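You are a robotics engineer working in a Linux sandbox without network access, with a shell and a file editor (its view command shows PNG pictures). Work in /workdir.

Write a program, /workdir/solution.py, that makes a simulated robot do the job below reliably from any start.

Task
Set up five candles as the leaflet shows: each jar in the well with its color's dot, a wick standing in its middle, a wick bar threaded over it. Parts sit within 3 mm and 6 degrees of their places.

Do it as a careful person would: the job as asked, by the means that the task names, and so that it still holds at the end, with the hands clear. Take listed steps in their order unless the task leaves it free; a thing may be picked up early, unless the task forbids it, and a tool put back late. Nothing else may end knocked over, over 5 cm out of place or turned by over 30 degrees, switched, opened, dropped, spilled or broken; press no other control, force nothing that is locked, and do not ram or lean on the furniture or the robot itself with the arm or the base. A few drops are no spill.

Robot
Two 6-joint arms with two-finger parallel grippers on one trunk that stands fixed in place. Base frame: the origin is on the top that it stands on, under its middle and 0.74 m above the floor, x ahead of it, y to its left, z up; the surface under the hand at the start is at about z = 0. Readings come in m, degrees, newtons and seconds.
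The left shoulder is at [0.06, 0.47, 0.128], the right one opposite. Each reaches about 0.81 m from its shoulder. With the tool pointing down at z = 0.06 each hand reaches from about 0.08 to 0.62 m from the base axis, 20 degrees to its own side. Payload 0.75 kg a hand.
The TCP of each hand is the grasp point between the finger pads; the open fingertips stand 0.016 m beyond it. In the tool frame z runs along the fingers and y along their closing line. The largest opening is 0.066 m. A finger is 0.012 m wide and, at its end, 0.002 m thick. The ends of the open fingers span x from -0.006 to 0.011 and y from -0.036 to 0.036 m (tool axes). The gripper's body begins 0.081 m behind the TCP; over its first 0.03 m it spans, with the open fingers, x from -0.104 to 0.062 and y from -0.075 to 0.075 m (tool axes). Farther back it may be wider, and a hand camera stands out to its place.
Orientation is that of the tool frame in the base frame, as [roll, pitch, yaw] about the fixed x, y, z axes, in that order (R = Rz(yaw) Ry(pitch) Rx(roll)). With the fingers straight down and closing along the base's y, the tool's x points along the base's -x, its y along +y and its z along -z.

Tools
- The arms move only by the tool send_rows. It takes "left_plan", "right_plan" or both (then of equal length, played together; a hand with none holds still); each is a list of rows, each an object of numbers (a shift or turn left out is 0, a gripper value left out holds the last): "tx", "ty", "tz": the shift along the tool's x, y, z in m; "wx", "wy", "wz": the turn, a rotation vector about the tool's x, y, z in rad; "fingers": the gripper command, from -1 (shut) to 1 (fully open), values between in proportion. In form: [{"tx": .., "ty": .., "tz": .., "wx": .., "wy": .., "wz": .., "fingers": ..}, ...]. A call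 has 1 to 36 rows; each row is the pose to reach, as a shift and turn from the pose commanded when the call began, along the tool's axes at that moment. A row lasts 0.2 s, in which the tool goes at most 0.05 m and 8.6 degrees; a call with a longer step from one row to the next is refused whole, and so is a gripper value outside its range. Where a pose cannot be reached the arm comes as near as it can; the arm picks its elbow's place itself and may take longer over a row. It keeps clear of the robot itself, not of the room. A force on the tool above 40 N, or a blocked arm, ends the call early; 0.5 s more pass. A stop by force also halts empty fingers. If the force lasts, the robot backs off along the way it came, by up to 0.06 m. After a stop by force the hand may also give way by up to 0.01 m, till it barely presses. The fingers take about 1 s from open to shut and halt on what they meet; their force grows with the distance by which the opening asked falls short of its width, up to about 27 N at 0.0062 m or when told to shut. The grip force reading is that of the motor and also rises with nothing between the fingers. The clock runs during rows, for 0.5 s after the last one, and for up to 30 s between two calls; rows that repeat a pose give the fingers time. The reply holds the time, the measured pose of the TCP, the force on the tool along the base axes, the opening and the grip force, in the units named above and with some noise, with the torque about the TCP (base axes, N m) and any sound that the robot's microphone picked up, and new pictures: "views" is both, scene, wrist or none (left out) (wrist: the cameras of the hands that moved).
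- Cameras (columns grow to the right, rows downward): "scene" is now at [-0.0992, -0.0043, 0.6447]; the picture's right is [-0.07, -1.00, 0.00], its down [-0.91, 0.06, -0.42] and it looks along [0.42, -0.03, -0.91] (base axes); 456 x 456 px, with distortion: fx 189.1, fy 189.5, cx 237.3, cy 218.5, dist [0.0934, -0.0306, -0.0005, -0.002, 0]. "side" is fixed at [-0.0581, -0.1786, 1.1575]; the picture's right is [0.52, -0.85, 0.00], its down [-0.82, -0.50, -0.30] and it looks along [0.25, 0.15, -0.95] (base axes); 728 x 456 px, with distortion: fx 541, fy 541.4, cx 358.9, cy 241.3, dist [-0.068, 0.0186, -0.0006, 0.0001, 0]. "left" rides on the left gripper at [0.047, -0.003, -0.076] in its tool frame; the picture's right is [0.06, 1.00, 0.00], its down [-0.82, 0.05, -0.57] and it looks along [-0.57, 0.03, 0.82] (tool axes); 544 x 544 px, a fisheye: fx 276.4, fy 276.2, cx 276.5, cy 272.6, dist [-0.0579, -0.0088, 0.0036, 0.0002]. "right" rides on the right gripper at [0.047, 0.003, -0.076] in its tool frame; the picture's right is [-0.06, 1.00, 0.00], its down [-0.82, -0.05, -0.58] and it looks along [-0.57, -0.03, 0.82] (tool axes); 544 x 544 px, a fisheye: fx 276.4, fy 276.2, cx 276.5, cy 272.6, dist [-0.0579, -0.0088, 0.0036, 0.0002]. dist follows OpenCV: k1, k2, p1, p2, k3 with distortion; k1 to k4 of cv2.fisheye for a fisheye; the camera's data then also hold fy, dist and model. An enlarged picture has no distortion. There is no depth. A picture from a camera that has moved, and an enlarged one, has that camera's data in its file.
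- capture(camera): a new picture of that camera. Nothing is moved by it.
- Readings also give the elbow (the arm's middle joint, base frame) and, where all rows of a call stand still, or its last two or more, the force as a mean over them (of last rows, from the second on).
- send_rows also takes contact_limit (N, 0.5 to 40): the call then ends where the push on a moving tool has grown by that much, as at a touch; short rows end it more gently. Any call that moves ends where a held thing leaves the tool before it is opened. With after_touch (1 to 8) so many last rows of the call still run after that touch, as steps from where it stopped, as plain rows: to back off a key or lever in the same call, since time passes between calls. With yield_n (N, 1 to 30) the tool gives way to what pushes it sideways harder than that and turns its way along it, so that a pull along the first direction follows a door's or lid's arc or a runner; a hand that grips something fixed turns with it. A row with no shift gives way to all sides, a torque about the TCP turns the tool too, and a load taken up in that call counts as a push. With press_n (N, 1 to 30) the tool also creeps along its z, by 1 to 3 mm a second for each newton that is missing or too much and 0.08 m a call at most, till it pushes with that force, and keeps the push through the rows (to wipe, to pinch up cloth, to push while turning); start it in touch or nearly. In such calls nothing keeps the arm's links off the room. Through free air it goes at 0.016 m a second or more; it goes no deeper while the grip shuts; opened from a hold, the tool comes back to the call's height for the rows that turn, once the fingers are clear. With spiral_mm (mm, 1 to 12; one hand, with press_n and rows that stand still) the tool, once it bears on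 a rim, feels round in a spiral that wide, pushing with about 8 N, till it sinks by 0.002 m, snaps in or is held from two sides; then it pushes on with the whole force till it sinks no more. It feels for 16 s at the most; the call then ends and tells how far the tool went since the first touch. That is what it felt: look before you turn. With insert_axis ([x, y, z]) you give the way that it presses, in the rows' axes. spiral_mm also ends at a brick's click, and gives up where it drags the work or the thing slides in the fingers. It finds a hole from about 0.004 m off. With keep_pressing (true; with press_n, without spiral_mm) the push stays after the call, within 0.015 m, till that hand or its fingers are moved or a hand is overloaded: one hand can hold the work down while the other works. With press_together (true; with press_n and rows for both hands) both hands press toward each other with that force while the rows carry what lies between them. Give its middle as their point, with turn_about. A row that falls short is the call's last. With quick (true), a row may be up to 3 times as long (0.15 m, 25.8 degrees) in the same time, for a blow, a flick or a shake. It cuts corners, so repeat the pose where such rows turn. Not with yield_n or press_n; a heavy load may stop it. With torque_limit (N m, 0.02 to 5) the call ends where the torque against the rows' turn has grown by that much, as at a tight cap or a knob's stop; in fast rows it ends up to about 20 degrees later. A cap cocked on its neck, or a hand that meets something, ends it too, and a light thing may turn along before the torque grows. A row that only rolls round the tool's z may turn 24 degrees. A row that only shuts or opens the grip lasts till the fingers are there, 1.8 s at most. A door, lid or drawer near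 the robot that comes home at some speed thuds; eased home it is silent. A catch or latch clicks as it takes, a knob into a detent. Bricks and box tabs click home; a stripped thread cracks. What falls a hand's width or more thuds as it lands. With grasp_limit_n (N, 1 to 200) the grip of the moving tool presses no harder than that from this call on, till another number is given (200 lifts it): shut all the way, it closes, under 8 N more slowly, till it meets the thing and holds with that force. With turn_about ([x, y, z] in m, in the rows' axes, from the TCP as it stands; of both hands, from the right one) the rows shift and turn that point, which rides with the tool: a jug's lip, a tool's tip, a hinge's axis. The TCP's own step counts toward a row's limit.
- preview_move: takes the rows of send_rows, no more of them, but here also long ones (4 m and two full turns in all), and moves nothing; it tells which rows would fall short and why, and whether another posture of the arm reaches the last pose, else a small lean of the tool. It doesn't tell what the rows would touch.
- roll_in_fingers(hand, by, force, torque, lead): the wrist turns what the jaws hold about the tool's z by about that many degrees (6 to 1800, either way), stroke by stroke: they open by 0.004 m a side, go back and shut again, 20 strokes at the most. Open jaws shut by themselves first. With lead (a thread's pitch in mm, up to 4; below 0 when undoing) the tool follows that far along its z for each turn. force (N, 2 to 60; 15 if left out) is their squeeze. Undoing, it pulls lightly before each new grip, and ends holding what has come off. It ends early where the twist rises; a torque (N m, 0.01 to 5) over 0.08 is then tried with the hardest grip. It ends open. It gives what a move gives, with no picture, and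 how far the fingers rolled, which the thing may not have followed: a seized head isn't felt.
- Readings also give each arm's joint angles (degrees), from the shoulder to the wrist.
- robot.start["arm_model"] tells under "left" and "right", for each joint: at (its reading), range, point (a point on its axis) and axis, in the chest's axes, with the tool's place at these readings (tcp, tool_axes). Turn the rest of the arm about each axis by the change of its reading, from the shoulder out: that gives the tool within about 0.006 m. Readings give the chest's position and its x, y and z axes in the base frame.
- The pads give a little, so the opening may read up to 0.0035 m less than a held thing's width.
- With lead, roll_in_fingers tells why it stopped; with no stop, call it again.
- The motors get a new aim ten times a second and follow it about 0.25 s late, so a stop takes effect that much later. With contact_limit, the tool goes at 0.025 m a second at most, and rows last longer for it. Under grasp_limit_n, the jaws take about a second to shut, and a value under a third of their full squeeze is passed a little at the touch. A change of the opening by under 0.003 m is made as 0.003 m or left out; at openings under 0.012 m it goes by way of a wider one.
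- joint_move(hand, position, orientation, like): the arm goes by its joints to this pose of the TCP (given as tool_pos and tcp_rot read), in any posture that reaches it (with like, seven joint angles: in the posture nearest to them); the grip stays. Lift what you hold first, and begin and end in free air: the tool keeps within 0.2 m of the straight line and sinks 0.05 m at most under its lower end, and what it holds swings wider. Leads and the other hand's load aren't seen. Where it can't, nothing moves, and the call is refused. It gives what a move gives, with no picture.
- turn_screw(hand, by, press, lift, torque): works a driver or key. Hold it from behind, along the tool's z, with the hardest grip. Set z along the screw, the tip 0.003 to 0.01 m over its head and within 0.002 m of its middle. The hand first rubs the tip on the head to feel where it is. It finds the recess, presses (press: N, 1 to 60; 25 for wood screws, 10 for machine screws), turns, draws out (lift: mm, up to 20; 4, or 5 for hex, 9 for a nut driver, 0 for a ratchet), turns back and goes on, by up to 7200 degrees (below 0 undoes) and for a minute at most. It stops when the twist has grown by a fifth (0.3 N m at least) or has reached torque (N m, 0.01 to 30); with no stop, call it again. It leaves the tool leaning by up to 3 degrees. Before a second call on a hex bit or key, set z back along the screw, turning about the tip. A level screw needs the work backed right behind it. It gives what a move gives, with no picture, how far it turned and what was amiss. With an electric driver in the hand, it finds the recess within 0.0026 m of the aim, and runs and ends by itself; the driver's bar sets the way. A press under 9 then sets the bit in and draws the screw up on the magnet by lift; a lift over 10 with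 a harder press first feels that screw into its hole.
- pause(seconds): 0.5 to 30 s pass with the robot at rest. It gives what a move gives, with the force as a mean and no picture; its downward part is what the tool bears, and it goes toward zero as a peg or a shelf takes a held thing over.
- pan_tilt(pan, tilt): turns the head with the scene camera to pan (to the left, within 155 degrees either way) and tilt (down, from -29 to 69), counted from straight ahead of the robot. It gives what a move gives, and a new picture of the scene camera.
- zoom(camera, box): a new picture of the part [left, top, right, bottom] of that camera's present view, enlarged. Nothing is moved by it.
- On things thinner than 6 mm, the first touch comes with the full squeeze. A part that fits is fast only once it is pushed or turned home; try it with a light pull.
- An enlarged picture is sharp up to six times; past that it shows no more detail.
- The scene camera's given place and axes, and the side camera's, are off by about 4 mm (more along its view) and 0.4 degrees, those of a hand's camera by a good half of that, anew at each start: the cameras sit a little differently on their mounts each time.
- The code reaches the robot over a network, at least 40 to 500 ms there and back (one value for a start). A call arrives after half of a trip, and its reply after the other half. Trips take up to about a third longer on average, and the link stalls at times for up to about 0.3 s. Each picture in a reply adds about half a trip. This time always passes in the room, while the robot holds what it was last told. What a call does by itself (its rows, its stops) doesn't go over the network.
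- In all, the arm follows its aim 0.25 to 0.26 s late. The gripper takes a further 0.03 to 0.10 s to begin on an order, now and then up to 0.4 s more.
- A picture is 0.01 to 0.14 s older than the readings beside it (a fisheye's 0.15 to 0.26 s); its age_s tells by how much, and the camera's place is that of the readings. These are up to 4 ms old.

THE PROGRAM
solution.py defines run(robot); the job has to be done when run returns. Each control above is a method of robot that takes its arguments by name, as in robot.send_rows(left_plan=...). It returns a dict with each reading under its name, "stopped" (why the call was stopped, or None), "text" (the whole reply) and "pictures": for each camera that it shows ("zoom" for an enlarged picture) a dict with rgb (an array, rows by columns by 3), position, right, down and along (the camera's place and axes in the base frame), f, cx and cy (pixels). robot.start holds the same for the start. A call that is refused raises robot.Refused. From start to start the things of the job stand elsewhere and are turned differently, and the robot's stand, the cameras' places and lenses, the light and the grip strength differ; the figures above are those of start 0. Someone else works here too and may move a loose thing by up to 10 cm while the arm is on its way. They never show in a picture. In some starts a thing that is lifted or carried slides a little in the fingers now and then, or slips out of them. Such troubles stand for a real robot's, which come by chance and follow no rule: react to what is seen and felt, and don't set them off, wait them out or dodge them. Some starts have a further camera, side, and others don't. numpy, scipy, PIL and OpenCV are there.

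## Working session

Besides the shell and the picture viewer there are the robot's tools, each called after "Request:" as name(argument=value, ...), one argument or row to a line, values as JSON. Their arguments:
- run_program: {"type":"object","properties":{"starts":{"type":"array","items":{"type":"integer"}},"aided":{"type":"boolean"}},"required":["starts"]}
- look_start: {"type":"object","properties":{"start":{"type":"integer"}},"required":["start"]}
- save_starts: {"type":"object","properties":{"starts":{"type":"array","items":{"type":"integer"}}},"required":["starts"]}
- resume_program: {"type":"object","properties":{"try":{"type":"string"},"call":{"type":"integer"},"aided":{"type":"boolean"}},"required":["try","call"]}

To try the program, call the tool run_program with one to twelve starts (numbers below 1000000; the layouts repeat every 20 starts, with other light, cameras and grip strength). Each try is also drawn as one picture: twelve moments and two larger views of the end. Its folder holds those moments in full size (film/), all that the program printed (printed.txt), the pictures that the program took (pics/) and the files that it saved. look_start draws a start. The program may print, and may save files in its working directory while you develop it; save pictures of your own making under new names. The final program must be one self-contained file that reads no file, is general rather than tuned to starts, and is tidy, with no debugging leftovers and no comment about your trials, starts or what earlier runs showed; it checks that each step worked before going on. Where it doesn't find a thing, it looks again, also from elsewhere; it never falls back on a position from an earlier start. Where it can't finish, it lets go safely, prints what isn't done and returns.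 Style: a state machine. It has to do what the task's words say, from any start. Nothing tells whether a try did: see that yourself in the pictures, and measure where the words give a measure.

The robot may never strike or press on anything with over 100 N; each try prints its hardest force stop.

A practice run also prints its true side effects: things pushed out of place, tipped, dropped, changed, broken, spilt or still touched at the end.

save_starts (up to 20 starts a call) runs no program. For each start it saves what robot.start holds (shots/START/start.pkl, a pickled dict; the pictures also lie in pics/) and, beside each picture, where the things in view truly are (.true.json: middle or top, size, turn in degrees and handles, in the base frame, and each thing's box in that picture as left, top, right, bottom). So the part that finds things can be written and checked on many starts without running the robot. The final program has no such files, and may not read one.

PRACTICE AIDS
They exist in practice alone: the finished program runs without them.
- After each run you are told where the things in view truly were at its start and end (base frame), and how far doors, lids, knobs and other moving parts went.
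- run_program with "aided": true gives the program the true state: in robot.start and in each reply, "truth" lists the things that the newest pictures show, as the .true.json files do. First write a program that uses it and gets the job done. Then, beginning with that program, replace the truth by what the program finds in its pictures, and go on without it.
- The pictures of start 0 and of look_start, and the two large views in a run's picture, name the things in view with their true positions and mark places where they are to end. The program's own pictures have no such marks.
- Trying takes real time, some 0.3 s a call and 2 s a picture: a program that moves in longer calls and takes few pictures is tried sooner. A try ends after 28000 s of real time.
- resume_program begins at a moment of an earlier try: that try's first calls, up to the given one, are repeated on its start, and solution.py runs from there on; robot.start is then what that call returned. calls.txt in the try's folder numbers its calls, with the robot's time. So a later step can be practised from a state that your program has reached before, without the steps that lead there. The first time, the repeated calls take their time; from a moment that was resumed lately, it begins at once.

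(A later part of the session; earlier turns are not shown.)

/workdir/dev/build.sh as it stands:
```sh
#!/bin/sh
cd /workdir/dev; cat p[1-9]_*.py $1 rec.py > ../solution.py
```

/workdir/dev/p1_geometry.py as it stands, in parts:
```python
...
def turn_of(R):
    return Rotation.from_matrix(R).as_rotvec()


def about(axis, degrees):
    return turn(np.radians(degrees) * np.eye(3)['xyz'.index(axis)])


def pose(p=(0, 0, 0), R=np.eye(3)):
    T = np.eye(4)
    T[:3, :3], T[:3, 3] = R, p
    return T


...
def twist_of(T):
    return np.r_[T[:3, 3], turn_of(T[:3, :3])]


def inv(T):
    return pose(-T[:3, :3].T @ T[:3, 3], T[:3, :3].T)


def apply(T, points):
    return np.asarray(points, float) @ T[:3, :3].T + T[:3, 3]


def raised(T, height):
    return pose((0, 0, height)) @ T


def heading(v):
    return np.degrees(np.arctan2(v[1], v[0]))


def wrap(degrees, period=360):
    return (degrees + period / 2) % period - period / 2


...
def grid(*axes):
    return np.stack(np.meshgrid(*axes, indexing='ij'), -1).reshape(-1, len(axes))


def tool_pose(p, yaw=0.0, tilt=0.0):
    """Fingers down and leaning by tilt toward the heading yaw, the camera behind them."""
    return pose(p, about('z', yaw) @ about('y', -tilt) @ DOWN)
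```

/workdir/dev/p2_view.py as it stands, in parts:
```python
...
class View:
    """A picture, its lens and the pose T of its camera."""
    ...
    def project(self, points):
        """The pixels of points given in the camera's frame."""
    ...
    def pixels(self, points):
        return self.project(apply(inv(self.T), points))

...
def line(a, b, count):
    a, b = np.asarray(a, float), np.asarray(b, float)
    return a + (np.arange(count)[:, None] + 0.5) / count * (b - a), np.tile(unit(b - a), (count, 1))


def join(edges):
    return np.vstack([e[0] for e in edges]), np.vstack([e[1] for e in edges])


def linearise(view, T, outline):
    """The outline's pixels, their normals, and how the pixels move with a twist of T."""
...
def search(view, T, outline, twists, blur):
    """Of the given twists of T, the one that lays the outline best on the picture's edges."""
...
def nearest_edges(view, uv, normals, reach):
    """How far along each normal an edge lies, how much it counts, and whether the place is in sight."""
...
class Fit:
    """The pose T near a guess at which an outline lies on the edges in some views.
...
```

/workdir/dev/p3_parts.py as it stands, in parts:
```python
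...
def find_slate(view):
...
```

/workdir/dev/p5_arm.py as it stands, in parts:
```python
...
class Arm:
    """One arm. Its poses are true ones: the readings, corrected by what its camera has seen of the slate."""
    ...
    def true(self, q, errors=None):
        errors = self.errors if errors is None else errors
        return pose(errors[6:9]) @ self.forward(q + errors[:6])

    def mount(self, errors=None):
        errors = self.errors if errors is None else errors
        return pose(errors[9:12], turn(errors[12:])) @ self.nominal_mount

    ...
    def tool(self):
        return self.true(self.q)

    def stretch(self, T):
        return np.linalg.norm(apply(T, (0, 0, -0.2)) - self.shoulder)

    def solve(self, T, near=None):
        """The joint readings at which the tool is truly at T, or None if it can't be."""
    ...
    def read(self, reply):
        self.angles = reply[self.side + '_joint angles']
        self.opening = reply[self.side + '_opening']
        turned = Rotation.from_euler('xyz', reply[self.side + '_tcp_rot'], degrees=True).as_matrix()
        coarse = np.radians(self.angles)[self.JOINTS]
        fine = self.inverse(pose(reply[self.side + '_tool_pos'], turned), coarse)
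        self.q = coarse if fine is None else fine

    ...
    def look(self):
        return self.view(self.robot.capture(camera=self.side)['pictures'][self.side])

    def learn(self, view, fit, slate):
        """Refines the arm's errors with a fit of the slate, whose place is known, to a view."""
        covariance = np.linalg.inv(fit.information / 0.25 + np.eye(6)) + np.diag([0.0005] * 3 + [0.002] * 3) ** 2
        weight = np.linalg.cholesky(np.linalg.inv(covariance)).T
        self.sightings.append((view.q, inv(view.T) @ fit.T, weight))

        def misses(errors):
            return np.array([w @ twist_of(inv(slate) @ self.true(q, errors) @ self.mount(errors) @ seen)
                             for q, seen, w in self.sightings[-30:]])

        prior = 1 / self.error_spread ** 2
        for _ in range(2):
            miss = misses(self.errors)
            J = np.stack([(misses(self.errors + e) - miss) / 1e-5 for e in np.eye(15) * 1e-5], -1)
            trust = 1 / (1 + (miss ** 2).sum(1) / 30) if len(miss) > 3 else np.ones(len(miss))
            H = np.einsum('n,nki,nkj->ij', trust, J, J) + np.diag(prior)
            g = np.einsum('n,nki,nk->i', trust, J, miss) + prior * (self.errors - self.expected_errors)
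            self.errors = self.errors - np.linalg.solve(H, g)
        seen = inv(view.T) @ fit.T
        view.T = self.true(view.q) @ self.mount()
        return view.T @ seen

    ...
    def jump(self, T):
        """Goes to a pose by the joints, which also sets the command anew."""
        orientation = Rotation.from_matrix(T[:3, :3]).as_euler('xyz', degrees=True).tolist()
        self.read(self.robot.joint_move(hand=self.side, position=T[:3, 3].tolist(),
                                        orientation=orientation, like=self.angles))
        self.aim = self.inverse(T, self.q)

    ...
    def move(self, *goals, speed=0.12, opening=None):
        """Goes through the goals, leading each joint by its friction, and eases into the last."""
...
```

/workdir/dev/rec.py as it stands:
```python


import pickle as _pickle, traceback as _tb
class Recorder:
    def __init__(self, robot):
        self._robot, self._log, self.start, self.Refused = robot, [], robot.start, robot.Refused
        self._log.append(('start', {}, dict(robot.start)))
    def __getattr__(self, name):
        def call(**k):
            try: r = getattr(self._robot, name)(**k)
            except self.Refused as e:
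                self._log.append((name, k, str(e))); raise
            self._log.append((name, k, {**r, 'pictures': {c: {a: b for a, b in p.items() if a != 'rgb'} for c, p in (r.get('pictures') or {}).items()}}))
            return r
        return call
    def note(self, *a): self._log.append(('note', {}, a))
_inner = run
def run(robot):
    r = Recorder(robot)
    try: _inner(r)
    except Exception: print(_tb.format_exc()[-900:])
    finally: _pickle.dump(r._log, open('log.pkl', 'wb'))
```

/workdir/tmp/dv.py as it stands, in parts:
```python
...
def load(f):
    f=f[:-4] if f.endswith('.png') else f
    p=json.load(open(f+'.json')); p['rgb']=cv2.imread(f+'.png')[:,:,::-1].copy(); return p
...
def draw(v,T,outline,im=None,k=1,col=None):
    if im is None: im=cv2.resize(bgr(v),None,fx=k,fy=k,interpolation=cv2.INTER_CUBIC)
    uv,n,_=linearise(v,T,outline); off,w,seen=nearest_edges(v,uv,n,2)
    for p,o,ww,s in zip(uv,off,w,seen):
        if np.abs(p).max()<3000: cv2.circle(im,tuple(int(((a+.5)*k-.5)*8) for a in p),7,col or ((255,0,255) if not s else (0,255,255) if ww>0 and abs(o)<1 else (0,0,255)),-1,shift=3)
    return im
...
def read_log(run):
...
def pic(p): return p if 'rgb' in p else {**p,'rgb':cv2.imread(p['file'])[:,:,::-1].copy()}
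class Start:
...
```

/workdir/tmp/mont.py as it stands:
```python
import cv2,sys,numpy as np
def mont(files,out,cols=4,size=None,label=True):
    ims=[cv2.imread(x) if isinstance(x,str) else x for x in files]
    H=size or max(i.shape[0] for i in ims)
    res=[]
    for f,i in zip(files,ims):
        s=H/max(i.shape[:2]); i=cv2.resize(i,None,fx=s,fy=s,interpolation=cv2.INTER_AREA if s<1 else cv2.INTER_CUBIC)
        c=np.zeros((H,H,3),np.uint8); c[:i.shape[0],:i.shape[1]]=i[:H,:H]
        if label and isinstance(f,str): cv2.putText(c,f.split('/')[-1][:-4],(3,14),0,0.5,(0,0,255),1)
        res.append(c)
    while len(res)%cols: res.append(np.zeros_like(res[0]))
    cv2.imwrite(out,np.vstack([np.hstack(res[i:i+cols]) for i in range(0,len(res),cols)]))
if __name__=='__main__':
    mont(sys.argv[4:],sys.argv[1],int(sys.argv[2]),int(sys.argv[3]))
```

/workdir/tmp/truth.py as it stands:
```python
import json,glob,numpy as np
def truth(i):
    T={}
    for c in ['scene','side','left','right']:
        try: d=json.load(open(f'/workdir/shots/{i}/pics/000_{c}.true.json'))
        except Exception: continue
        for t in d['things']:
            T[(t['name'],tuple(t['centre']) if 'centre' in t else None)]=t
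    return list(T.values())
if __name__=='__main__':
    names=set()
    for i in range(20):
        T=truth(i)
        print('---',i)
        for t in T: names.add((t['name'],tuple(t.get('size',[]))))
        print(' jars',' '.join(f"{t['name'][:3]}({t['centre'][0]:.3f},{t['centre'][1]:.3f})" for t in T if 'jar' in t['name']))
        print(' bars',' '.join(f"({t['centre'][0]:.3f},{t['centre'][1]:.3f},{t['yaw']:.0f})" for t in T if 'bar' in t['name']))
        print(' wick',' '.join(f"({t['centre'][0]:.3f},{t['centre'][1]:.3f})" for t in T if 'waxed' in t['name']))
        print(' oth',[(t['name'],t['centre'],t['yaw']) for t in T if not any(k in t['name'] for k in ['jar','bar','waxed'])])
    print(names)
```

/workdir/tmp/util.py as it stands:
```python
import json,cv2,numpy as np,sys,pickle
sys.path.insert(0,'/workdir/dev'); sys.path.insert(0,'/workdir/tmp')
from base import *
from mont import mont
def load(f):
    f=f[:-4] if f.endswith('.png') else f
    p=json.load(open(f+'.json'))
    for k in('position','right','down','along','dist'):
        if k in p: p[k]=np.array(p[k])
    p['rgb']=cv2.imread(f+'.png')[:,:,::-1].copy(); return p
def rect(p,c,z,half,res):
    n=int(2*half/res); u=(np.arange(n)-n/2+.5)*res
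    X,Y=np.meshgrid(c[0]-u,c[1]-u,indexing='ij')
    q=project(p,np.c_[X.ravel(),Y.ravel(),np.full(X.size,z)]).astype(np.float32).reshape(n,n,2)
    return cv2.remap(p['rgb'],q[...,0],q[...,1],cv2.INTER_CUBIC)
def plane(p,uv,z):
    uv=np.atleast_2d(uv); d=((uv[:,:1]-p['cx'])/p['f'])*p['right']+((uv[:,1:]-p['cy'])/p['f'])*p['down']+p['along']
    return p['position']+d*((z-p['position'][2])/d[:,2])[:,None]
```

View /workdir/tmp/a.png

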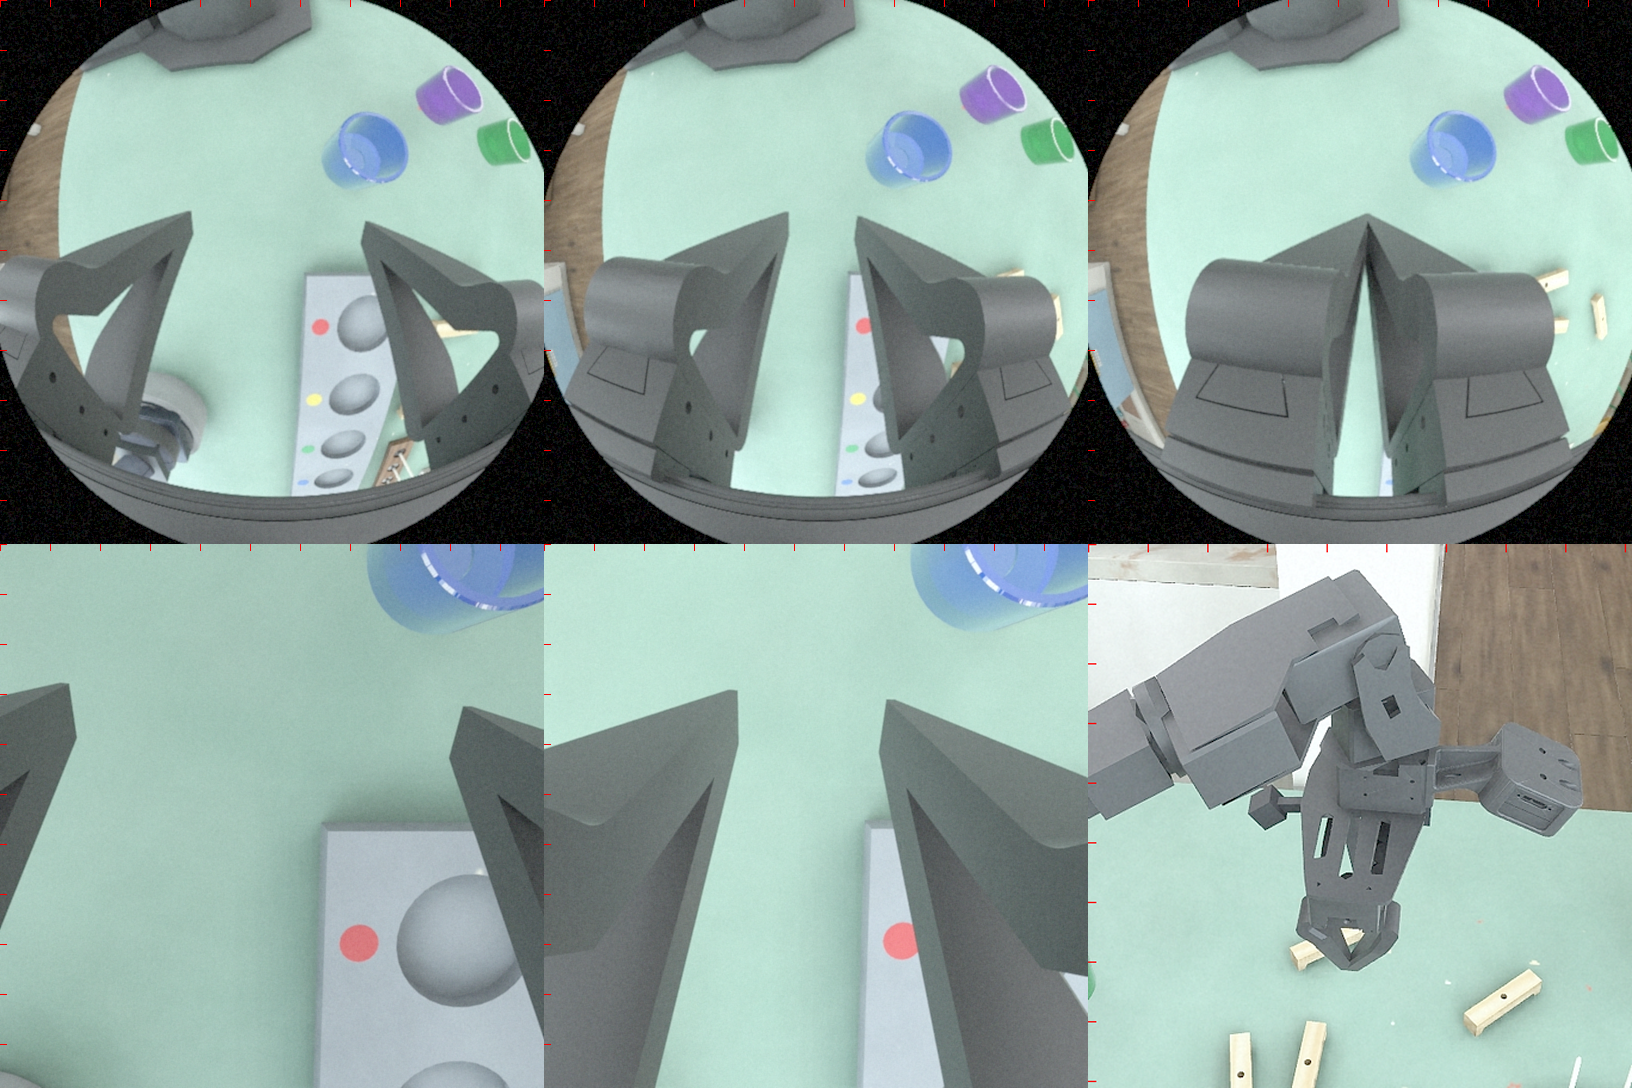

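```bash
cd /workdir/tmp; cat > t2.py <<'E'
from dv import *
from scipy.optimize import least_squares
log=read_log('012'); arm=Arm(Start(log),'left'); M=arm.nominal_mount
P=[p for n,k,r in log[1:] if isinstance(r,dict) for p in r['pictures'].values()]
V=[View(pic(p)) for p in P[:8]]; O=[.0661,.0661,.0451,.0451,.0248,.0248,0,0]
# observations: name -> (view, side(-1 left in picture), pixel)
obs={'A':[(1,-1,69,140),(1,1,464,163),(5,-1,194,147),(5,1,343,156)],
'B':[(1,-1,76,194),(1,1,450,213),(5,-1,194,201),(5,1,335,208)],
'farbase':[(0,-1,136,432),(0,1,409,440),(4,-1,199,450),(4,1,357,452),(6,-1,247,458),(6,1,303,458)],
'knuckle_in':[(0,-1,52,265),(0,1,513,283),(4,-1,150,268),(4,1,425,281),(6,-1,238,270),(6,1,340,275)],
'knuckle_out':[(4,-1,60,260),(4,1,497,278),(6,-1,125,261),(6,1,440,276)],
'knuckle_low':[(4,-1,47,338),(4,1,505,345),(6,-1,103,343),(6,1,458,365)],
'base_in':[(0,-1,117,462),(4,-1,186,488),(4,1,362,490),(6,-1,246,496),(6,1,304,496)],
'base_out':[(4,-1,33,415),(4,1,505,405),(6,-1,77,432),(6,1,478,438)]}
names=list(obs)
def res(x):
    Mi=inv(pose(x[:3])@M); r=[x[0]/1e-4*.1,x[2]/1e-4*.1]
    for k,n in enumerate(names):
        p=x[3+3*k:6+3*k]
        for v,s,a,b in obs[n]:
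            r+=list((V[v].project(apply(Mi,[p[0],s*(p[1]+O[v]/2),p[2]]))-(a,b))*(1 if k<2 else .1))
    return r
x=least_squares(res,np.r_[0,0,0,np.tile([0,.005,-.02],len(names))]).x
print(x[:3]*1000); [print(n,x[3+3*k:6+3*k]*1000) for k,n in enumerate(names)]; print(np.array(res(x))[2:18])
E
python3 t2.py
```

```text
[-0.   -0.53  0.  ]
A [ 8.88  0.1  18.8 ]
B [-0.98  0.1  18.76]
farbase [-24.97   7.71 -53.97]
knuckle_in [ 28.89   6.4  -47.19]
knuckle_out [ 30.32  21.6  -48.1 ]
knuckle_low [ 21.5   25.03 -56.19]
base_in [-16.63   6.74 -67.22]
base_out [ 10.65  32.6  -66.87]
[-0.09  0.05 -0.04 -0.18 -0.06  0.26 -0.08 -0.15 -0.04 -0.23 -0.15  1.14  0.19 -0.79  0.19 -0.1 ]
```

```bash
cd /workdir/tmp; cat > t2.py <<'E'
from dv import *
from scipy.optimize import least_squares
log=read_log('012'); arm=Arm(Start(log),'left'); M=arm.nominal_mount
P=[p for n,k,r in log[1:] if isinstance(r,dict) for p in r['pictures'].values()]
V=[View(pic(p)) for p in P[:6]]; O=[.0661,.0661,.0451,.0451,.0248,.0248,0,0]
def model(x,o):
    xa,xb,z,yt,fx,fy,nx,ny,t=x[1:]/1000; E=[]
    for s in(-1,1):
        f=lambda a,b,c:(a,s*(b+o/2),c)
        E+=[line(f(xa-.001,yt,z),f(xb+.001,yt,z),5),line(f(xb,yt,z),f(fx,fy,z-.05),20),line(f(xa,t,z),f(nx,ny,z-.03),14)]
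    return join(E)
x=np.array([-.5,8.9,-1,18.8,.1,-17.5,5.3,18,16,1.8])
for reach in(12,8,5,3,2,2):
    D=[]
    for v,o in zip(V,O):
        v.T=pose((0,x[0]/1000,0))@M; uv,n,_=linearise(v,np.eye(4),lambda e:model(x,o)); off,w,seen=nearest_edges(v,uv,n,reach); D.append((uv+n*off[:,None],n,w*seen))
    def res(x): return np.concatenate([((v.project(apply(inv(pose((0,x[0]/1000,0))@M),model(x,o)[0]))-d[0])*d[1]).sum(1)*d[2] for v,o,d in zip(V,O,D)])
    x=least_squares(res,x,loss='cauchy',f_scale=reach/4).x; print(x,np.median(np.abs(res(x))))
mont([draw(v,np.eye(4),lambda e:model(x,o)) for v,o in list(zip(V,O))[:2]],'a.png',2,544)
R=[]
for s in range(20):
    st=pickle.load(open(f'../shots/{s}/start.pkl','rb'))
    for h in('left','right'):
        S=type('S',(),{'start':st}); a=Arm(S,h); v=View(st['pictures'][h]); v.T=a.nominal_mount; ol=lambda e:model(x,a.opening)
        g=np.arange(-.009,.0091,.001); tw=grid(g,g,g,[0],[0],[0]); T=search(v,np.eye(4),ol,tw,2)
        f=Fit([v],np.eye(4),ol,[.01]*3+[.004]*3,start=T); R.append(np.r_[f.T[:3,3]*1000,np.degrees(turn_of(f.T[:3,:3])),f.quality])
        if s in(0,1,6,8,12,19): print(s,h,R[-1])
R=np.array(R); print(R.mean(0),R.std(0),R[:,6].min())
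E
python3 t2.py; python3 m5.py | head -13 | cut -c1-170
```

```text
[ -0.48   8.76  -1.38  19.54   0.16 -18.74   4.96  14.03  19.03   1.48] 0.30642363705143394
[ -0.48   8.62  -1.38  19.52   0.15 -18.72   4.96  15.29  12.99   2.35] 0.2634494811718726
[ -0.47   8.69  -1.38  19.52   0.15 -18.65   4.94  14.95  14.4    2.11] 0.26856632221295446
[ -0.46   8.73  -1.36  19.46   0.13 -18.55   4.91  14.97  14.46   2.04] 0.2395046503261778
[ -0.46   8.73  -1.33  19.41   0.12 -18.45   4.87  15.01  14.39   2.08] 0.23355868824236492
[ -0.46   8.74  -1.33  19.41   0.12 -18.46   4.87  15.    14.42   2.04] 0.23381899112911803
0 left [-1.37  1.41  3.04  0.09  0.06 -0.02  0.97]
0 right [-2.43 -0.73 -1.95 -0.    0.1   0.02  0.97]
1 left [-4.86 -1.37  2.48  0.18  0.   -0.    1.  ]
1 right [-1.75  1.47 -2.61 -0.14  0.1   0.13  0.97]
6 left [-2.6  -1.1  -0.97  0.03  0.08  0.08  1.  ]
6 right [ 1.45 -1.31 -5.04  0.06  0.01 -0.13  0.96]
8 left [ 1.97  3.17 -2.41 -0.01  0.11  0.19  1.  ]
8 right [-3.3  -0.17 -2.28 -0.03  0.07  0.11  0.97]
12 left [-3.95 -1.16 -0.4   0.13  0.01  0.07  1.  ]
12 right [-1.27 -3.73 -1.98  0.04  0.11 -0.08  0.97]
19 left [ 4.09 -1.56 -7.02  0.04  0.18  0.01  0.97]
19 right [-1.09  2.   -4.65 -0.04  0.12 -0.1   1.  ]
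[-0.78 -0.01 -1.48  0.03  0.09  0.    0.99] [2.36 1.59 2.44 0.08 0.04 0.13 0.02] 0.9230769230769231
off
0 r 38 rms [0.71 0.29 0.46 0.13 0.15 0.06] off [ 0.55  0.06  0.34 -1.22 -0.83 -1.36] cam [ 2.15  0.23 -1.03  0.   -0.14 -0.04] rest []
0 l 36 rms [0.67 0.34 0.73 0.15 0.13 0.09] off [ 0.34  0.5  -0.03 -1.27  0.35 -0.34] cam [-0.86 -1.66 -6.35 -0.06  0.22 -0.05] rest []
19 r 38 rms [1.01 0.57 0.25 0.06 0.13 0.04] off [ 1.3   0.04  0.06 -2.45 -1.13  3.15] cam [ 0.55 -1.09  2.07  0.05 -0.12  0.11] rest []
19 l 37 rms [1.15 1.05 0.57 0.19 0.19 0.05] off [-1.33  0.51 -0.85  0.9   2.67 -1.25] cam [-3.55  0.73  4.48 -0.13 -0.34 -0.01] rest []
1 r 38 rms [1.02 0.87 0.45 0.09 0.18 0.04] off [ 1.33 -0.25  0.12 -1.65 -1.51  0.37] cam [ 1.66 -1.27  1.07  0.08 -0.16  0.01] rest []
1 l 38 rms [0.81 0.29 0.81 0.06 0.12 0.06] off [-0.82 -0.49  0.81  1.88 -0.02 -1.93] cam [ 3.55  0.24 -4.96 -0.28  0.19  0.01] rest []
6 r 38 rms [1.57 0.56 1.1  0.16 0.19 0.06] off [-2.12 -1.2   1.34  5.44 -0.37 -3.14] cam [-2.49  1.67  2.14 -0.19  0.11 -0.1 ] rest []
6 l 37 rms [0.95 0.41 0.5  0.06 0.23 0.07] off [ 0.52 -0.45  0.25 -0.45 -1.21 -0.11] cam [ 3.21  1.19 -1.02 -0.01 -0.1  -0.04] rest []
8 r 37 rms [0.8  0.33 0.33 0.07 0.18 0.04] off [-0.69 -0.02  0.05  1.09  0.75 -5.03] cam [ 2.45  0.14 -0.83 -0.12 -0.17 -0.14] rest []
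8 l 35 rms [0.65 0.78 0.91 0.1  0.1  0.11] off [ 0.02  1.07 -0.48 -1.8   0.93  1.75] cam [-1.91 -2.69 -2.09 -0.04 -0.11  0.06] rest []
12 r 38 rms [0.92 0.48 0.75 0.13 0.15 0.08] off [-1.18 -0.85  0.25  3.1   0.25 -1.46] cam [ 0.59  3.41  0.21 -0.14 -0.11 -0.1 ] rest []
12 l 37 rms [1.32 0.67 1.35 0.08 0.18 0.13] off [-1.98 -1.86  1.49  6.34 -1.35  1.52] cam [ 3.32  1.85 -1.1  -0.21  0.29 -0.06] rest []
```

```bash
cd /workdir/dev; cat > p4_hand.py <<'E'
# ---------------------------------------------------------------- the hand's shape, in the tool frame
# A finger's points are given in millimetres, their y counted outward from its tip's inner face.

FULL_OPENING = 0.066
FINGER_EDGES = [((7.1, 0.1, 16.8), (-0.9, 0.1, 16.8), 5), ((-1.9, 0.1, 16.8), (-19.1, 4.9, -33.2), 20),
                ((8.1, 2.0, 16.8), (14.4, 14.4, -13.2), 14)]
FINGER_BLADE = [(8.1, 0, 16.8), (8.1, 2, 16.8), (-1.9, 0, 16.8), (14.4, 14.4, -13.2), (21, 27.5, -45),
                (-10.5, 2.5, -8), (-19.1, 4.9, -33.2), (-27.5, 7.2, -58), (0, 6, -60)]
FINGER_ROOT = [(29, 6, -49), (31, 22, -50), (23, 26, -58), (26, 5.5, -57), (-18, 6.5, -70), (10, 34, -69)]


def on_finger(points, opening, side):
    return (np.asarray(points) / 1000 + (0, opening / 2, 0)) * (1, side, 1)


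def finger_outline(opening):
    return join([line(*on_finger((a, b), opening, side), count) for a, b, count in FINGER_EDGES for side in (-1, 1)])


def hand_hulls(opening):
    """Convex pieces that cover what a hand's camera sees of the hand."""
    rail = grid([-0.02, 0.02], np.linspace(-0.075, 0.075, 7), [-0.068, -0.09])
    return [rail] + [on_finger(piece, opening, side) for piece in (FINGER_BLADE, FINGER_ROOT) for side in (-1, 1)]


def hand_points(opening):
    """Points on the outside of the hand."""
    finger = [(x, y, z) for z in (16.8, 8, 0, -10, -20, -32, -45, -58, -70)
              for x in (-2 - 0.34 * (16.8 - z), 3, 30 if z < -40 else 8 + 0.21 * (16.8 - z))
              for y in (0.1 * (16.8 - z), 2 + 0.41 * (16.8 - z))]
    body = [grid([-0.035, 0, 0.03], np.linspace(-0.075, 0.075, 7), [-0.072, -0.1, -0.13]),
            grid([0.04, 0.062], [-0.014, 0.014], [-0.068, -0.095]),
            grid([-0.106, -0.085, -0.06], [-0.024, 0, 0.024], [-0.081, -0.11, -0.14]),
            grid([-0.04, 0.04], [-0.04, 0.04], [-0.16, -0.2])]
    return np.vstack([on_finger(finger, opening, side) for side in (-1, 1)] + body)


E
python3 - <<'E'
s=open('p5_arm.py').read()
s=s.replace('''    def learn(self, view, fit, slate):''','''    def find_mount(self):
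        """Measures from the look of its own fingers how the camera sits on the hand."""
        view = View(self.robot.capture(camera=self.side)['pictures'][self.side])
        view.T, edges = self.nominal_mount, finger_outline(self.opening)
        shifts = np.arange(-0.009, 0.0091, 0.001)
        start = search(view, np.eye(4), lambda eye: edges, grid(shifts, shifts, shifts, [0], [0], [0]), 2)
        fit = Fit([view], np.eye(4), lambda eye: edges, [0.01] * 3 + [0.004] * 3, start=start)
        if fit.quality > 0.6:
            self.expected_errors[9:] = self.errors[9:] = twist_of(inv(fit.T))
            self.error_spread[9:12] = 0.0003

    def learn(self, view, fit, slate):''')
open('p5_arm.py','w').write(s)
E
cat > x_exp.py <<'E'
def park(a):
    a.move(tool_pose((.25,.44*a.sign,.26)),speed=.15,opening=.066)
def scene_zoom(robot,wide,P,half):
    corners=wide.pixels(np.asarray(P)+grid([-half,half],[-half,half],[0]))
    c=(corners.min(0)+corners.max(0))/2; r=min(np.ptp(corners,axis=0).max()/2,227); c=np.clip(c,r,455-r)
    return View(robot.zoom(camera='scene',box=[int(v) for v in(*(c-r),*(c+r))])['pictures']['zoom'])
def see_slate(a,S,view):
    eye=apply(inv(S),view.T[:3,3]); start=S
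    if len(a.sightings)<3:
        lim=8 if not a.sightings else 4; g=np.radians(np.arange(-lim,lim+.1,.6))
        w=grid(g,g,np.radians(np.arange(-lim,lim+1,2)))@view.T[:3,:3].T@S[:3,:3]
        start=search(view,S,slate_outline,np.c_[np.cross(eye,w),w],3)
        f=Fit([view],start,slate_outline,[.02]*3+[.1]*3,(10,8,5,3,2,2))
    else: f=Fit([view],S,slate_outline,[.005]*3+[.02]*3,(8,5,3,2,2))
    return f
def calibrate(robot,a,S):
    along=np.clip(apply(inv(S),a.shoulder)[1],-.12,.12)
    for yaw,tilt,h,dy in((0,15,.27,0),(-45,0,.22,0),(45,10,.22,.08),(0,30,.2,.2),(-30,15,.2,.2),(20,0,.21,0)):
        c=apply(S,(0,along+a.sign*-dy*(a.sign<0),0)); az=heading(c-a.shoulder); T=tool_pose((0,0,0),az+yaw,tilt)
        eye=c+(0,0,h)-about('z',az+yaw)@(h*np.tan(np.radians(tilt+8)),0,0); T[:3,3]=eye-(T@a.nominal_mount)[:3,3]
        while a.stretch(T)>.57: T[:3,3]-=about('z',az)@(.01,0,0)
        a.move(T,speed=.15); v=a.look(); f=see_slate(a,S,v); e=twist_of(inv(S)@f.T)
        if f.quality>.6: a.learn(v,f,S)
        robot.note('cal',a.side,f.quality,f.matched.sum(),e,a.errors.copy(),twist_of(inv(T)@a.tool))
def run(robot):
    arms=[Arm(robot,s) for s in('left','right')]
    for a in arms:
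        park(a); a.jump(tool_pose((.25,.44*a.sign,.26)))
    r=robot.pan_tilt(pan=-10,tilt=60); wide=View(r['pictures']['scene']); truth=r['truth']
    tiles=[scene_zoom(robot,wide,(.29,y,0),.27) for y in(.2,-.1,-.42)]
    f=find_slate(tiles[1]); S=pose(f.T[:3,3]*(1,1,0),about('z',heading(f.T[:3,0]))); robot.note('slate',S,f.T,f.quality)
    for a in arms:
        a.move(tool_pose((.22,.25*a.sign,.2),-50*a.sign)); a.find_mount(); calibrate(robot,a,S)
        n=0
        for t in truth:
            c=np.array(t.get('centre') or t.get('middle')); name=t['name']
            if (c[1]>-.03)!=(a.sign>0) or not any(k in name for k in('jar','wick bar','waxed')): continue
            if 'waxed' in name:
                n+=1
                if n%2==0: continue
            yaw=heading(c-a.shoulder)
            if 'bar' in name: yaw+=wrap(t['yaw']+90-yaw,180)
            for tilt in(0,10,20,30,None):
                if tilt is None: break
                T=tool_pose((c[0],c[1],.14 if 'waxed' in name else .125),yaw,tilt)
                if 'jar' in name and a.sign<0 and tilt<20 and c[0]>.33: continue
                if a.stretch(T)<.58 and a.solve(raised(T,.02)) is not None: break
            if tilt is None: continue
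            up=a.tool.copy(); up[2,3]=max(up[2,3],.145)
            a.move(up,raised(T,.02),T,speed=.15); v=a.look(); robot.note('look',name,c,t['yaw'],v.T,a.mount(),a.opening)
        a.move(raised(a.tool,.02)); park(a)
E
./build.sh x_exp.py; python3 -c "
import json; print(json.load(open('/workdir/shots/0/pics/000_scene.true.json'))['things'][2])"
```

```text
{'name': 'wick bar', 'centre': [0.412, -0.128, 0.008], 'size': [0.076, 0.016, 0.016], 'yaw': -133.0, 'tilt': 0, 'foot_top_z': [0.0, 0.016], 'box': [250, 161, 267, 175]}
```

Request:
run_program(
  starts=[0,2,4,7,10,13,17,19],
  aided=true,
)

```text
start 0: the program ran to its end; ended at 117 s after 71 calls; force stops 0; side effects: none; picture: runs/013_start0/film.png
truly, at the start (base frame, m): red candle jar middle [0.394, -0.389, 0.031], turned 82.0 degrees; waxed wick middle [0.314, -0.097, 0.051], turned -86.0 degrees; wick bar middle [0.412, -0.128, 0.008], turned -133.0 degrees; yellow candle jar middle [0.334, -0.512, 0.031], turned 169.0 degrees; waxed wick middle [0.317, -0.137, 0.051], turned -86.0 degrees; wick bar middle [0.022, 0.228, 0.008], turned 32.0 degrees; green candle jar middle [0.16, 0.364, 0.031], turned -16.0 degrees; waxed wick middle [0.32, -0.177, 0.051], turned -86.0 degrees; wick bar middle [0.304, 0.117, 0.008], turned 100.0 degrees; blue candle jar middle [0.253, 0.213, 0.031], turned -61.0 degrees; waxed wick middle [0.323, -0.216, 0.051], turned -86.0 degrees; wick bar middle [0.379, 0.242, 0.008], turned 27.0 degrees; purple candle jar middle [0.437, 0.342, 0.031], turned 29.0 degrees; waxed wick middle [0.326, -0.256, 0.051], turned -86.0 degrees; wick bar middle [0.403, 0.029, 0.008], turned -59.0 degrees; leaflet middle [0.553, -0.418, 0.133], turned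 -92.0 degrees
truly, at the end (base frame, m): red candle jar middle [0.394, -0.389, 0.031], turned 82.0 degrees; waxed wick middle [0.314, -0.097, 0.051], turned -86.0 degrees; wick bar middle [0.412, -0.128, 0.008], turned -133.0 degrees; yellow candle jar middle [0.334, -0.512, 0.031], turned 169.0 degrees; waxed wick middle [0.317, -0.137, 0.051], turned -86.0 degrees; wick bar middle [0.022, 0.228, 0.008], turned 32.0 degrees; green candle jar middle [0.145, 0.279, 0.031], turned -22.0 degrees; waxed wick middle [0.32, -0.177, 0.051], turned -86.0 degrees; wick bar middle [0.304, 0.117, 0.008], turned 100.0 degrees; blue candle jar middle [0.253, 0.213, 0.031], turned -61.0 degrees; waxed wick middle [0.323, -0.216, 0.051], turned -86.0 degrees; wick bar middle [0.379, 0.242, 0.008], turned 27.0 degrees; purple candle jar middle [0.437, 0.342, 0.031], turned 29.0 degrees; waxed wick middle [0.326, -0.256, 0.051], turned -86.0 degrees; wick bar middle [0.403, 0.029, 0.008], turned -59.0 degrees; red mosaic tile middle [0.207, 0.55, 0.008], turned -65.0 degrees

start 2: the program ran to its end; ended at 115 s after 69 calls; force stops 0; side effects: none; picture: runs/013_start2/film.png
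truly, at the start (base frame, m): red candle jar middle [0.44, -0.451, 0.031], turned 166.0 degrees; waxed wick middle [0.418, -0.193, 0.051], turned -100.0 degrees; wick bar middle [0.403, 0.063, 0.008], turned -89.0 degrees; yellow candle jar middle [0.258, -0.405, 0.031], turned 128.0 degrees; waxed wick middle [0.411, -0.233, 0.051], turned -100.0 degrees; wick bar middle [0.485, -0.061, 0.008], turned 38.0 degrees; green candle jar middle [0.528, 0.245, 0.031], turned -1.0 degrees; waxed wick middle [0.405, -0.272, 0.051], turned -100.0 degrees; wick bar middle [0.402, -0.035, 0.008], turned -70.0 degrees; blue candle jar middle [0.314, 0.294, 0.031], turned -96.0 degrees; waxed wick middle [0.398, -0.311, 0.051], turned -100.0 degrees; wick bar middle [0.336, 0.174, 0.008], turned -156.0 degrees; purple candle jar middle [0.232, 0.172, 0.031], turned 42.0 degrees; waxed wick middle [0.391, -0.351, 0.051], turned -100.0 degrees; wick bar middle [0.453, 0.113, 0.008], turned -89.0 degrees; wick holder middle [0.405, -0.272, 0.006], turned -100.0 degrees
truly, at the end (base frame, m): red candle jar middle [0.44, -0.451, 0.031], turned 166.0 degrees; waxed wick middle [0.418, -0.193, 0.051], turned -100.0 degrees; wick bar middle [0.403, 0.063, 0.008], turned -89.0 degrees; yellow candle jar middle [0.258, -0.405, 0.031], turned 128.0 degrees; waxed wick middle [0.411, -0.233, 0.051], turned -100.0 degrees; wick bar middle [0.485, -0.061, 0.008], turned 38.0 degrees; green candle jar middle [0.528, 0.245, 0.031], turned -1.0 degrees; waxed wick middle [0.405, -0.272, 0.051], turned -100.0 degrees; wick bar middle [0.402, -0.035, 0.008], turned -70.0 degrees; blue candle jar middle [0.314, 0.294, 0.031], turned -96.0 degrees; waxed wick middle [0.398, -0.311, 0.051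], turned -100.0 degrees; wick bar middle [0.336, 0.174, 0.008], turned -156.0 degrees; purple candle jar middle [0.232, 0.172, 0.031], turned 42.0 degrees; waxed wick middle [0.391, -0.351, 0.051], turned -100.0 degrees; wick bar middle [0.453, 0.113, 0.008], turned -89.0 degrees; red mosaic tile middle [0.257, 0.5, 0.008], turned -65.0 degrees

start 4: the program ran to its end; ended at 123 s after 75 calls; force stops 0; side effects: none; picture: runs/013_start4/film.png
truly, at the start (base frame, m): red candle jar middle [0.241, -0.466, 0.031], turned -97.0 degrees; waxed wick middle [0.421, -0.275, 0.051], turned -98.0 degrees; wick bar middle [0.437, -0.054, 0.008], turned -4.0 degrees; yellow candle jar middle [0.316, -0.585, 0.031], turned 100.0 degrees; waxed wick middle [0.416, -0.314, 0.051], turned -98.0 degrees; wick bar middle [0.234, 0.119, 0.008], turned -29.0 degrees; green candle jar middle [0.13, 0.122, 0.031], turned 96.0 degrees; waxed wick middle [0.41, -0.354, 0.051], turned -98.0 degrees; wick bar middle [0.283, 0.205, 0.008], turned -162.0 degrees; blue candle jar middle [0.334, 0.105, 0.031], turned 160.0 degrees; waxed wick middle [0.404, -0.394, 0.051], turned -98.0 degrees; wick bar middle [0.388, -0.142, 0.008], turned 67.0 degrees; purple candle jar middle [0.394, 0.217, 0.031], turned 111.0 degrees; waxed wick middle [0.398, -0.433, 0.051], turned -98.0 degrees; wick bar middle [0.341, -0.153, 0.008], turned 89.0 degrees; leaflet middle [0.576, -0.438, 0.133], turned -92.0 degrees
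truly, at the end (base frame, m): red candle jar middle [0.241, -0.466, 0.031], turned -97.0 degrees; waxed wick middle [0.421, -0.275, 0.051], turned -98.0 degrees; wick bar middle [0.437, -0.054, 0.008], turned -4.0 degrees; yellow candle jar middle [0.316, -0.585, 0.031], turned 100.0 degrees; waxed wick middle [0.416, -0.314, 0.051], turned -98.0 degrees; wick bar middle [0.234, 0.119, 0.008], turned -29.0 degrees; green candle jar middle [0.13, 0.122, 0.031], turned 96.0 degrees; waxed wick middle [0.41, -0.354, 0.051], turned -98.0 degrees; wick bar middle [0.283, 0.205, 0.008], turned -162.0 degrees; blue candle jar middle [0.334, 0.105, 0.031], turned 160.0 degrees; waxed wick middle [0.404, -0.394, 0.051], turned -98.0 degrees; wick bar middle [0.388, -0.142, 0.008], turned 67.0 degrees; purple candle jar middle [0.394, 0.217, 0.031], turned 111.0 degrees; waxed wick middle [0.398, -0.433, 0.051], turned -98.0 degrees; wick bar middle [0.341, -0.153, 0.008], turned 89.0 degrees; red mosaic tile middle [0.257, 0.4, 0.008], turned -65.0 degrees

start 7: the program ran to its end; ended at 123 s after 73 calls; force stops 0; side effects: none; picture: runs/013_start7/film.png
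truly, at the start (base frame, m): red candle jar middle [0.336, -0.415, 0.031], turned -178.0 degrees; waxed wick middle [0.409, -0.175, 0.051], turned -106.0 degrees; wick bar middle [0.379, -0.04, 0.008], turned 18.0 degrees; yellow candle jar middle [0.425, -0.42, 0.031], turned 53.0 degrees; waxed wick middle [0.398, -0.213, 0.051], turned -106.0 degrees; wick bar middle [0.484, 0.063, 0.008], turned 153.0 degrees; green candle jar middle [0.129, 0.223, 0.031], turned 114.0 degrees; waxed wick middle [0.387, -0.252, 0.051], turned -106.0 degrees; wick bar middle [0.468, -0.173, 0.008], turned -96.0 degrees; blue candle jar middle [0.293, 0.222, 0.031], turned -161.0 degrees; waxed wick middle [0.376, -0.29, 0.051], turned -106.0 degrees; wick bar middle [0.543, 0.157, 0.008], turned 26.0 degrees; purple candle jar middle [0.24, 0.338, 0.031], turned -48.0 degrees; waxed wick middle [0.365, -0.329, 0.051], turned -106.0 degrees; wick bar middle [0.37, -0.092, 0.008], turned 170.0 degrees; pouring slate middle [0.254, -0.1, 0.009], turned -90.0 degrees
truly, at the end (base frame, m): red candle jar middle [0.336, -0.415, 0.031], turned -178.0 degrees; waxed wick middle [0.409, -0.175, 0.051], turned -106.0 degrees; wick bar middle [0.379, -0.04, 0.008], turned 18.0 degrees; yellow candle jar middle [0.425, -0.42, 0.031], turned 53.0 degrees; waxed wick middle [0.398, -0.213, 0.051], turned -106.0 degrees; wick bar middle [0.484, 0.063, 0.008], turned 153.0 degrees; green candle jar middle [0.129, 0.223, 0.031], turned 114.0 degrees; waxed wick middle [0.387, -0.252, 0.051], turned -106.0 degrees; wick bar middle [0.468, -0.173, 0.008], turned -96.0 degrees; blue candle jar middle [0.293, 0.222, 0.031], turned -161.0 degrees; waxed wick middle [0.376, -0.29, 0.051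], turned -106.0 degrees; wick bar middle [0.543, 0.157, 0.008], turned 26.0 degrees; purple candle jar middle [0.24, 0.338, 0.031], turned -48.0 degrees; waxed wick middle [0.365, -0.329, 0.051], turned -106.0 degrees; wick bar middle [0.37, -0.092, 0.008], turned 170.0 degrees; red mosaic tile middle [0.257, 0.5, 0.008], turned -65.0 degrees

start 10: the program ran to its end; ended at 122 s after 69 calls; force stops 0; side effects: none; picture: runs/013_start10/film.png
truly, at the start (base frame, m): red candle jar middle [0.401, -0.625, 0.031], turned -115.0 degrees; waxed wick middle [0.374, -0.383, 0.051], turned -100.0 degrees; wick bar middle [0.266, 0.087, 0.008], turned 121.0 degrees; yellow candle jar middle [0.198, -0.617, 0.031], turned -53.0 degrees; waxed wick middle [0.367, -0.422, 0.051], turned -100.0 degrees; wick bar middle [0.522, -0.065, 0.008], turned 16.0 degrees; green candle jar middle [0.212, -0.033, 0.031], turned -108.0 degrees; waxed wick middle [0.36, -0.461, 0.051], turned -100.0 degrees; wick bar middle [0.456, 0.002, 0.008], turned -48.0 degrees; blue candle jar middle [0.324, -0.041, 0.031], turned -98.0 degrees; waxed wick middle [0.353, -0.501, 0.051], turned -100.0 degrees; wick bar middle [0.499, -0.225, 0.008], turned 96.0 degrees; purple candle jar middle [0.297, 0.181, 0.031], turned -40.0 degrees; waxed wick middle [0.346, -0.54, 0.051], turned -100.0 degrees; wick bar middle [0.41, -0.237, 0.008], turned 40.0 degrees; wick holder middle [0.36, -0.461, 0.006], turned -100.0 degrees
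truly, at the end (base frame, m): red candle jar middle [0.401, -0.625, 0.031], turned -115.0 degrees; waxed wick middle [0.374, -0.383, 0.051], turned -100.0 degrees; wick bar middle [0.266, 0.087, 0.008], turned 121.0 degrees; yellow candle jar middle [0.198, -0.617, 0.031], turned -53.0 degrees; waxed wick middle [0.367, -0.422, 0.051], turned -100.0 degrees; wick bar middle [0.522, -0.065, 0.008], turned 16.0 degrees; green candle jar middle [0.189, 0.047, 0.031], turned -108.0 degrees; waxed wick middle [0.36, -0.461, 0.051], turned -100.0 degrees; wick bar middle [0.456, 0.002, 0.008], turned -48.0 degrees; blue candle jar middle [0.324, -0.041, 0.031], turned -98.0 degrees; waxed wick middle [0.353, -0.501, 0.051], turned -100.0 degrees; wick bar middle [0.499, -0.225, 0.008], turned 96.0 degrees; purple candle jar middle [0.297, 0.181, 0.031], turned -40.0 degrees; waxed wick middle [0.346, -0.54, 0.051], turned -100.0 degrees; wick bar middle [0.41, -0.237, 0.008], turned 40.0 degrees; blue mosaic tile middle [0.26, 0.4, 0.008], turned -10.0 degrees

start 13: the program ran to its end; ended at 123 s after 75 calls; force stops 0; side effects: none; picture: runs/013_start13/film.png
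truly, at the start (base frame, m): red candle jar middle [0.169, -0.37, 0.031], turned -140.0 degrees; waxed wick middle [0.358, -0.151, 0.051], turned -92.0 degrees; wick bar middle [0.485, 0.072, 0.008], turned -107.0 degrees; yellow candle jar middle [0.405, -0.48, 0.031], turned -13.0 degrees; waxed wick middle [0.357, -0.191, 0.051], turned -92.0 degrees; wick bar middle [0.463, -0.166, 0.008], turned -66.0 degrees; green candle jar middle [0.119, 0.139, 0.031], turned -58.0 degrees; waxed wick middle [0.355, -0.231, 0.051], turned -92.0 degrees; wick bar middle [0.328, 0.213, 0.008], turned -175.0 degrees; blue candle jar middle [0.525, 0.253, 0.031], turned -111.0 degrees; waxed wick middle [0.354, -0.271, 0.051], turned -92.0 degrees; wick bar middle [0.414, -0.023, 0.008], turned 173.0 degrees; purple candle jar middle [0.245, 0.32, 0.031], turned 109.0 degrees; waxed wick middle [0.352, -0.311, 0.051], turned -92.0 degrees; wick bar middle [0.41, 0.179, 0.008], turned 121.0 degrees; leaflet middle [0.607, -0.415, 0.133], turned -90.0 degrees
truly, at the end (base frame, m): red candle jar middle [0.169, -0.37, 0.031], turned -140.0 degrees; waxed wick middle [0.358, -0.151, 0.051], turned -92.0 degrees; wick bar middle [0.485, 0.072, 0.008], turned -107.0 degrees; yellow candle jar middle [0.405, -0.48, 0.031], turned -13.0 degrees; waxed wick middle [0.357, -0.191, 0.051], turned -92.0 degrees; wick bar middle [0.463, -0.166, 0.008], turned -66.0 degrees; green candle jar middle [0.119, 0.139, 0.031], turned -58.0 degrees; waxed wick middle [0.355, -0.231, 0.051], turned -92.0 degrees; wick bar middle [0.328, 0.213, 0.008], turned -175.0 degrees; blue candle jar middle [0.525, 0.253, 0.031], turned -111.0 degrees; waxed wick middle [0.354, -0.271, 0.051],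 turned -92.0 degrees; wick bar middle [0.414, -0.023, 0.008], turned 173.0 degrees; purple candle jar middle [0.245, 0.32, 0.031], turned 109.0 degrees; waxed wick middle [0.352, -0.311, 0.051], turned -92.0 degrees; wick bar middle [0.41, 0.179, 0.008], turned 121.0 degrees; red mosaic tile middle [0.257, 0.5, 0.008], turned -65.0 degrees

start 17: the program ran to its end; ended at 154 s after 74 calls; force stops 0; side effects: none; picture: runs/013_start17/film.png
truly, at the start (base frame, m): red candle jar middle [0.392, -0.522, 0.031], turned -73.0 degrees; waxed wick middle [0.384, -0.254, 0.051], turned -75.0 degrees; wick bar middle [0.368, 0.043, 0.008], turned 92.0 degrees; yellow candle jar middle [0.199, -0.438, 0.031], turned -53.0 degrees; waxed wick middle [0.394, -0.292, 0.051], turned -75.0 degrees; wick bar middle [0.504, 0.036, 0.008], turned 20.0 degrees; green candle jar middle [0.256, 0.172, 0.031], turned 2.0 degrees; waxed wick middle [0.405, -0.331, 0.051], turned -75.0 degrees; wick bar middle [0.418, -0.054, 0.008], turned 6.0 degrees; blue candle jar middle [0.121, 0.028, 0.031], turned -73.0 degrees; waxed wick middle [0.415, -0.369, 0.051], turned -75.0 degrees; wick bar middle [0.399, -0.102, 0.008], turned 4.0 degrees; purple candle jar middle [0.342, 0.26, 0.031], turned 43.0 degrees; waxed wick middle [0.426, -0.408, 0.051], turned -75.0 degrees; wick bar middle [0.434, -0.16, 0.008], turned -155.0 degrees; leaflet middle [0.581, -0.453, 0.133], turned -90.0 degrees
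truly, at the end (base frame, m): red candle jar middle [0.392, -0.522, 0.031], turned -73.0 degrees; waxed wick middle [0.384, -0.254, 0.051], turned -75.0 degrees; wick bar middle [0.368, 0.043, 0.008], turned 92.0 degrees; yellow candle jar middle [0.199, -0.438, 0.031], turned -53.0 degrees; waxed wick middle [0.394, -0.292, 0.051], turned -75.0 degrees; wick bar middle [0.504, 0.036, 0.008], turned 20.0 degrees; green candle jar middle [0.256, 0.172, 0.031], turned 2.0 degrees; waxed wick middle [0.405, -0.331, 0.051], turned -75.0 degrees; wick bar middle [0.418, -0.054, 0.008], turned 6.0 degrees; blue candle jar middle [0.121, 0.028, 0.031], turned -73.0 degrees; waxed wick middle [0.415, -0.369, 0.051], turned -75.0 degrees; wick bar middle [0.399, -0.102, 0.008], turned 4.0 degrees; purple candle jar middle [0.342, 0.26, 0.031], turned 43.0 degrees; waxed wick middle [0.426, -0.408, 0.051], turned -75.0 degrees; wick bar middle [0.434, -0.16, 0.008], turned -155.0 degrees; red mosaic tile middle [0.257, 0.45, 0.008], turned -65.0 degrees

start 19: the program ran to its end; ended at 143 s after 76 calls; force stops 0; side effects: none; picture: runs/013_start19/film.png
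truly, at the start (base frame, m): red candle jar middle [0.083, -0.309, 0.031], turned -136.0 degrees; waxed wick middle [0.336, -0.146, 0.051], turned -80.0 degrees; wick bar middle [0.304, 0.194, 0.008], turned 43.0 degrees; yellow candle jar middle [0.247, -0.451, 0.031], turned 72.0 degrees; waxed wick middle [0.343, -0.185, 0.051], turned -80.0 degrees; wick bar middle [0.511, 0.17, 0.008], turned 105.0 degrees; green candle jar middle [0.152, 0.255, 0.031], turned -128.0 degrees; waxed wick middle [0.35, -0.225, 0.051], turned -80.0 degrees; wick bar middle [0.316, 0.074, 0.008], turned -20.0 degrees; blue candle jar middle [0.252, 0.324, 0.031], turned 113.0 degrees; waxed wick middle [0.357, -0.264, 0.051], turned -80.0 degrees; wick bar middle [0.335, -0.004, 0.008], turned 4.0 degrees; purple candle jar middle [0.343, 0.364, 0.031], turned -108.0 degrees; waxed wick middle [0.363, -0.303, 0.051], turned -80.0 degrees; wick bar middle [0.326, -0.056, 0.008], turned 1.0 degrees; pouring slate middle [0.204, -0.1, 0.009], turned -90.0 degrees
truly, at the end (base frame, m): red candle jar middle [0.083, -0.309, 0.031], turned -136.0 degrees; waxed wick middle [0.336, -0.146, 0.051], turned -80.0 degrees; wick bar middle [0.304, 0.194, 0.008], turned 43.0 degrees; yellow candle jar middle [0.247, -0.451, 0.031], turned 72.0 degrees; waxed wick middle [0.343, -0.185, 0.051], turned -80.0 degrees; wick bar middle [0.511, 0.17, 0.008], turned 105.0 degrees; green candle jar middle [0.152, 0.255, 0.031], turned -128.0 degrees; waxed wick middle [0.35, -0.225, 0.051], turned -80.0 degrees; wick bar middle [0.316, 0.074, 0.008], turned -20.0 degrees; blue candle jar middle [0.252, 0.324, 0.031], turned 113.0 degrees; waxed wick middle [0.357, -0.264, 0.051], turned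 -80.0 degrees; wick bar middle [0.335, -0.004, 0.008], turned 4.0 degrees; purple candle jar middle [0.343, 0.364, 0.031], turned -108.0 degrees; waxed wick middle [0.363, -0.303, 0.051], turned -80.0 degrees; wick bar middle [0.326, -0.056, 0.008], turned 1.0 degrees; red mosaic tile middle [0.207, 0.5, 0.008], turned -65.0 degrees
```

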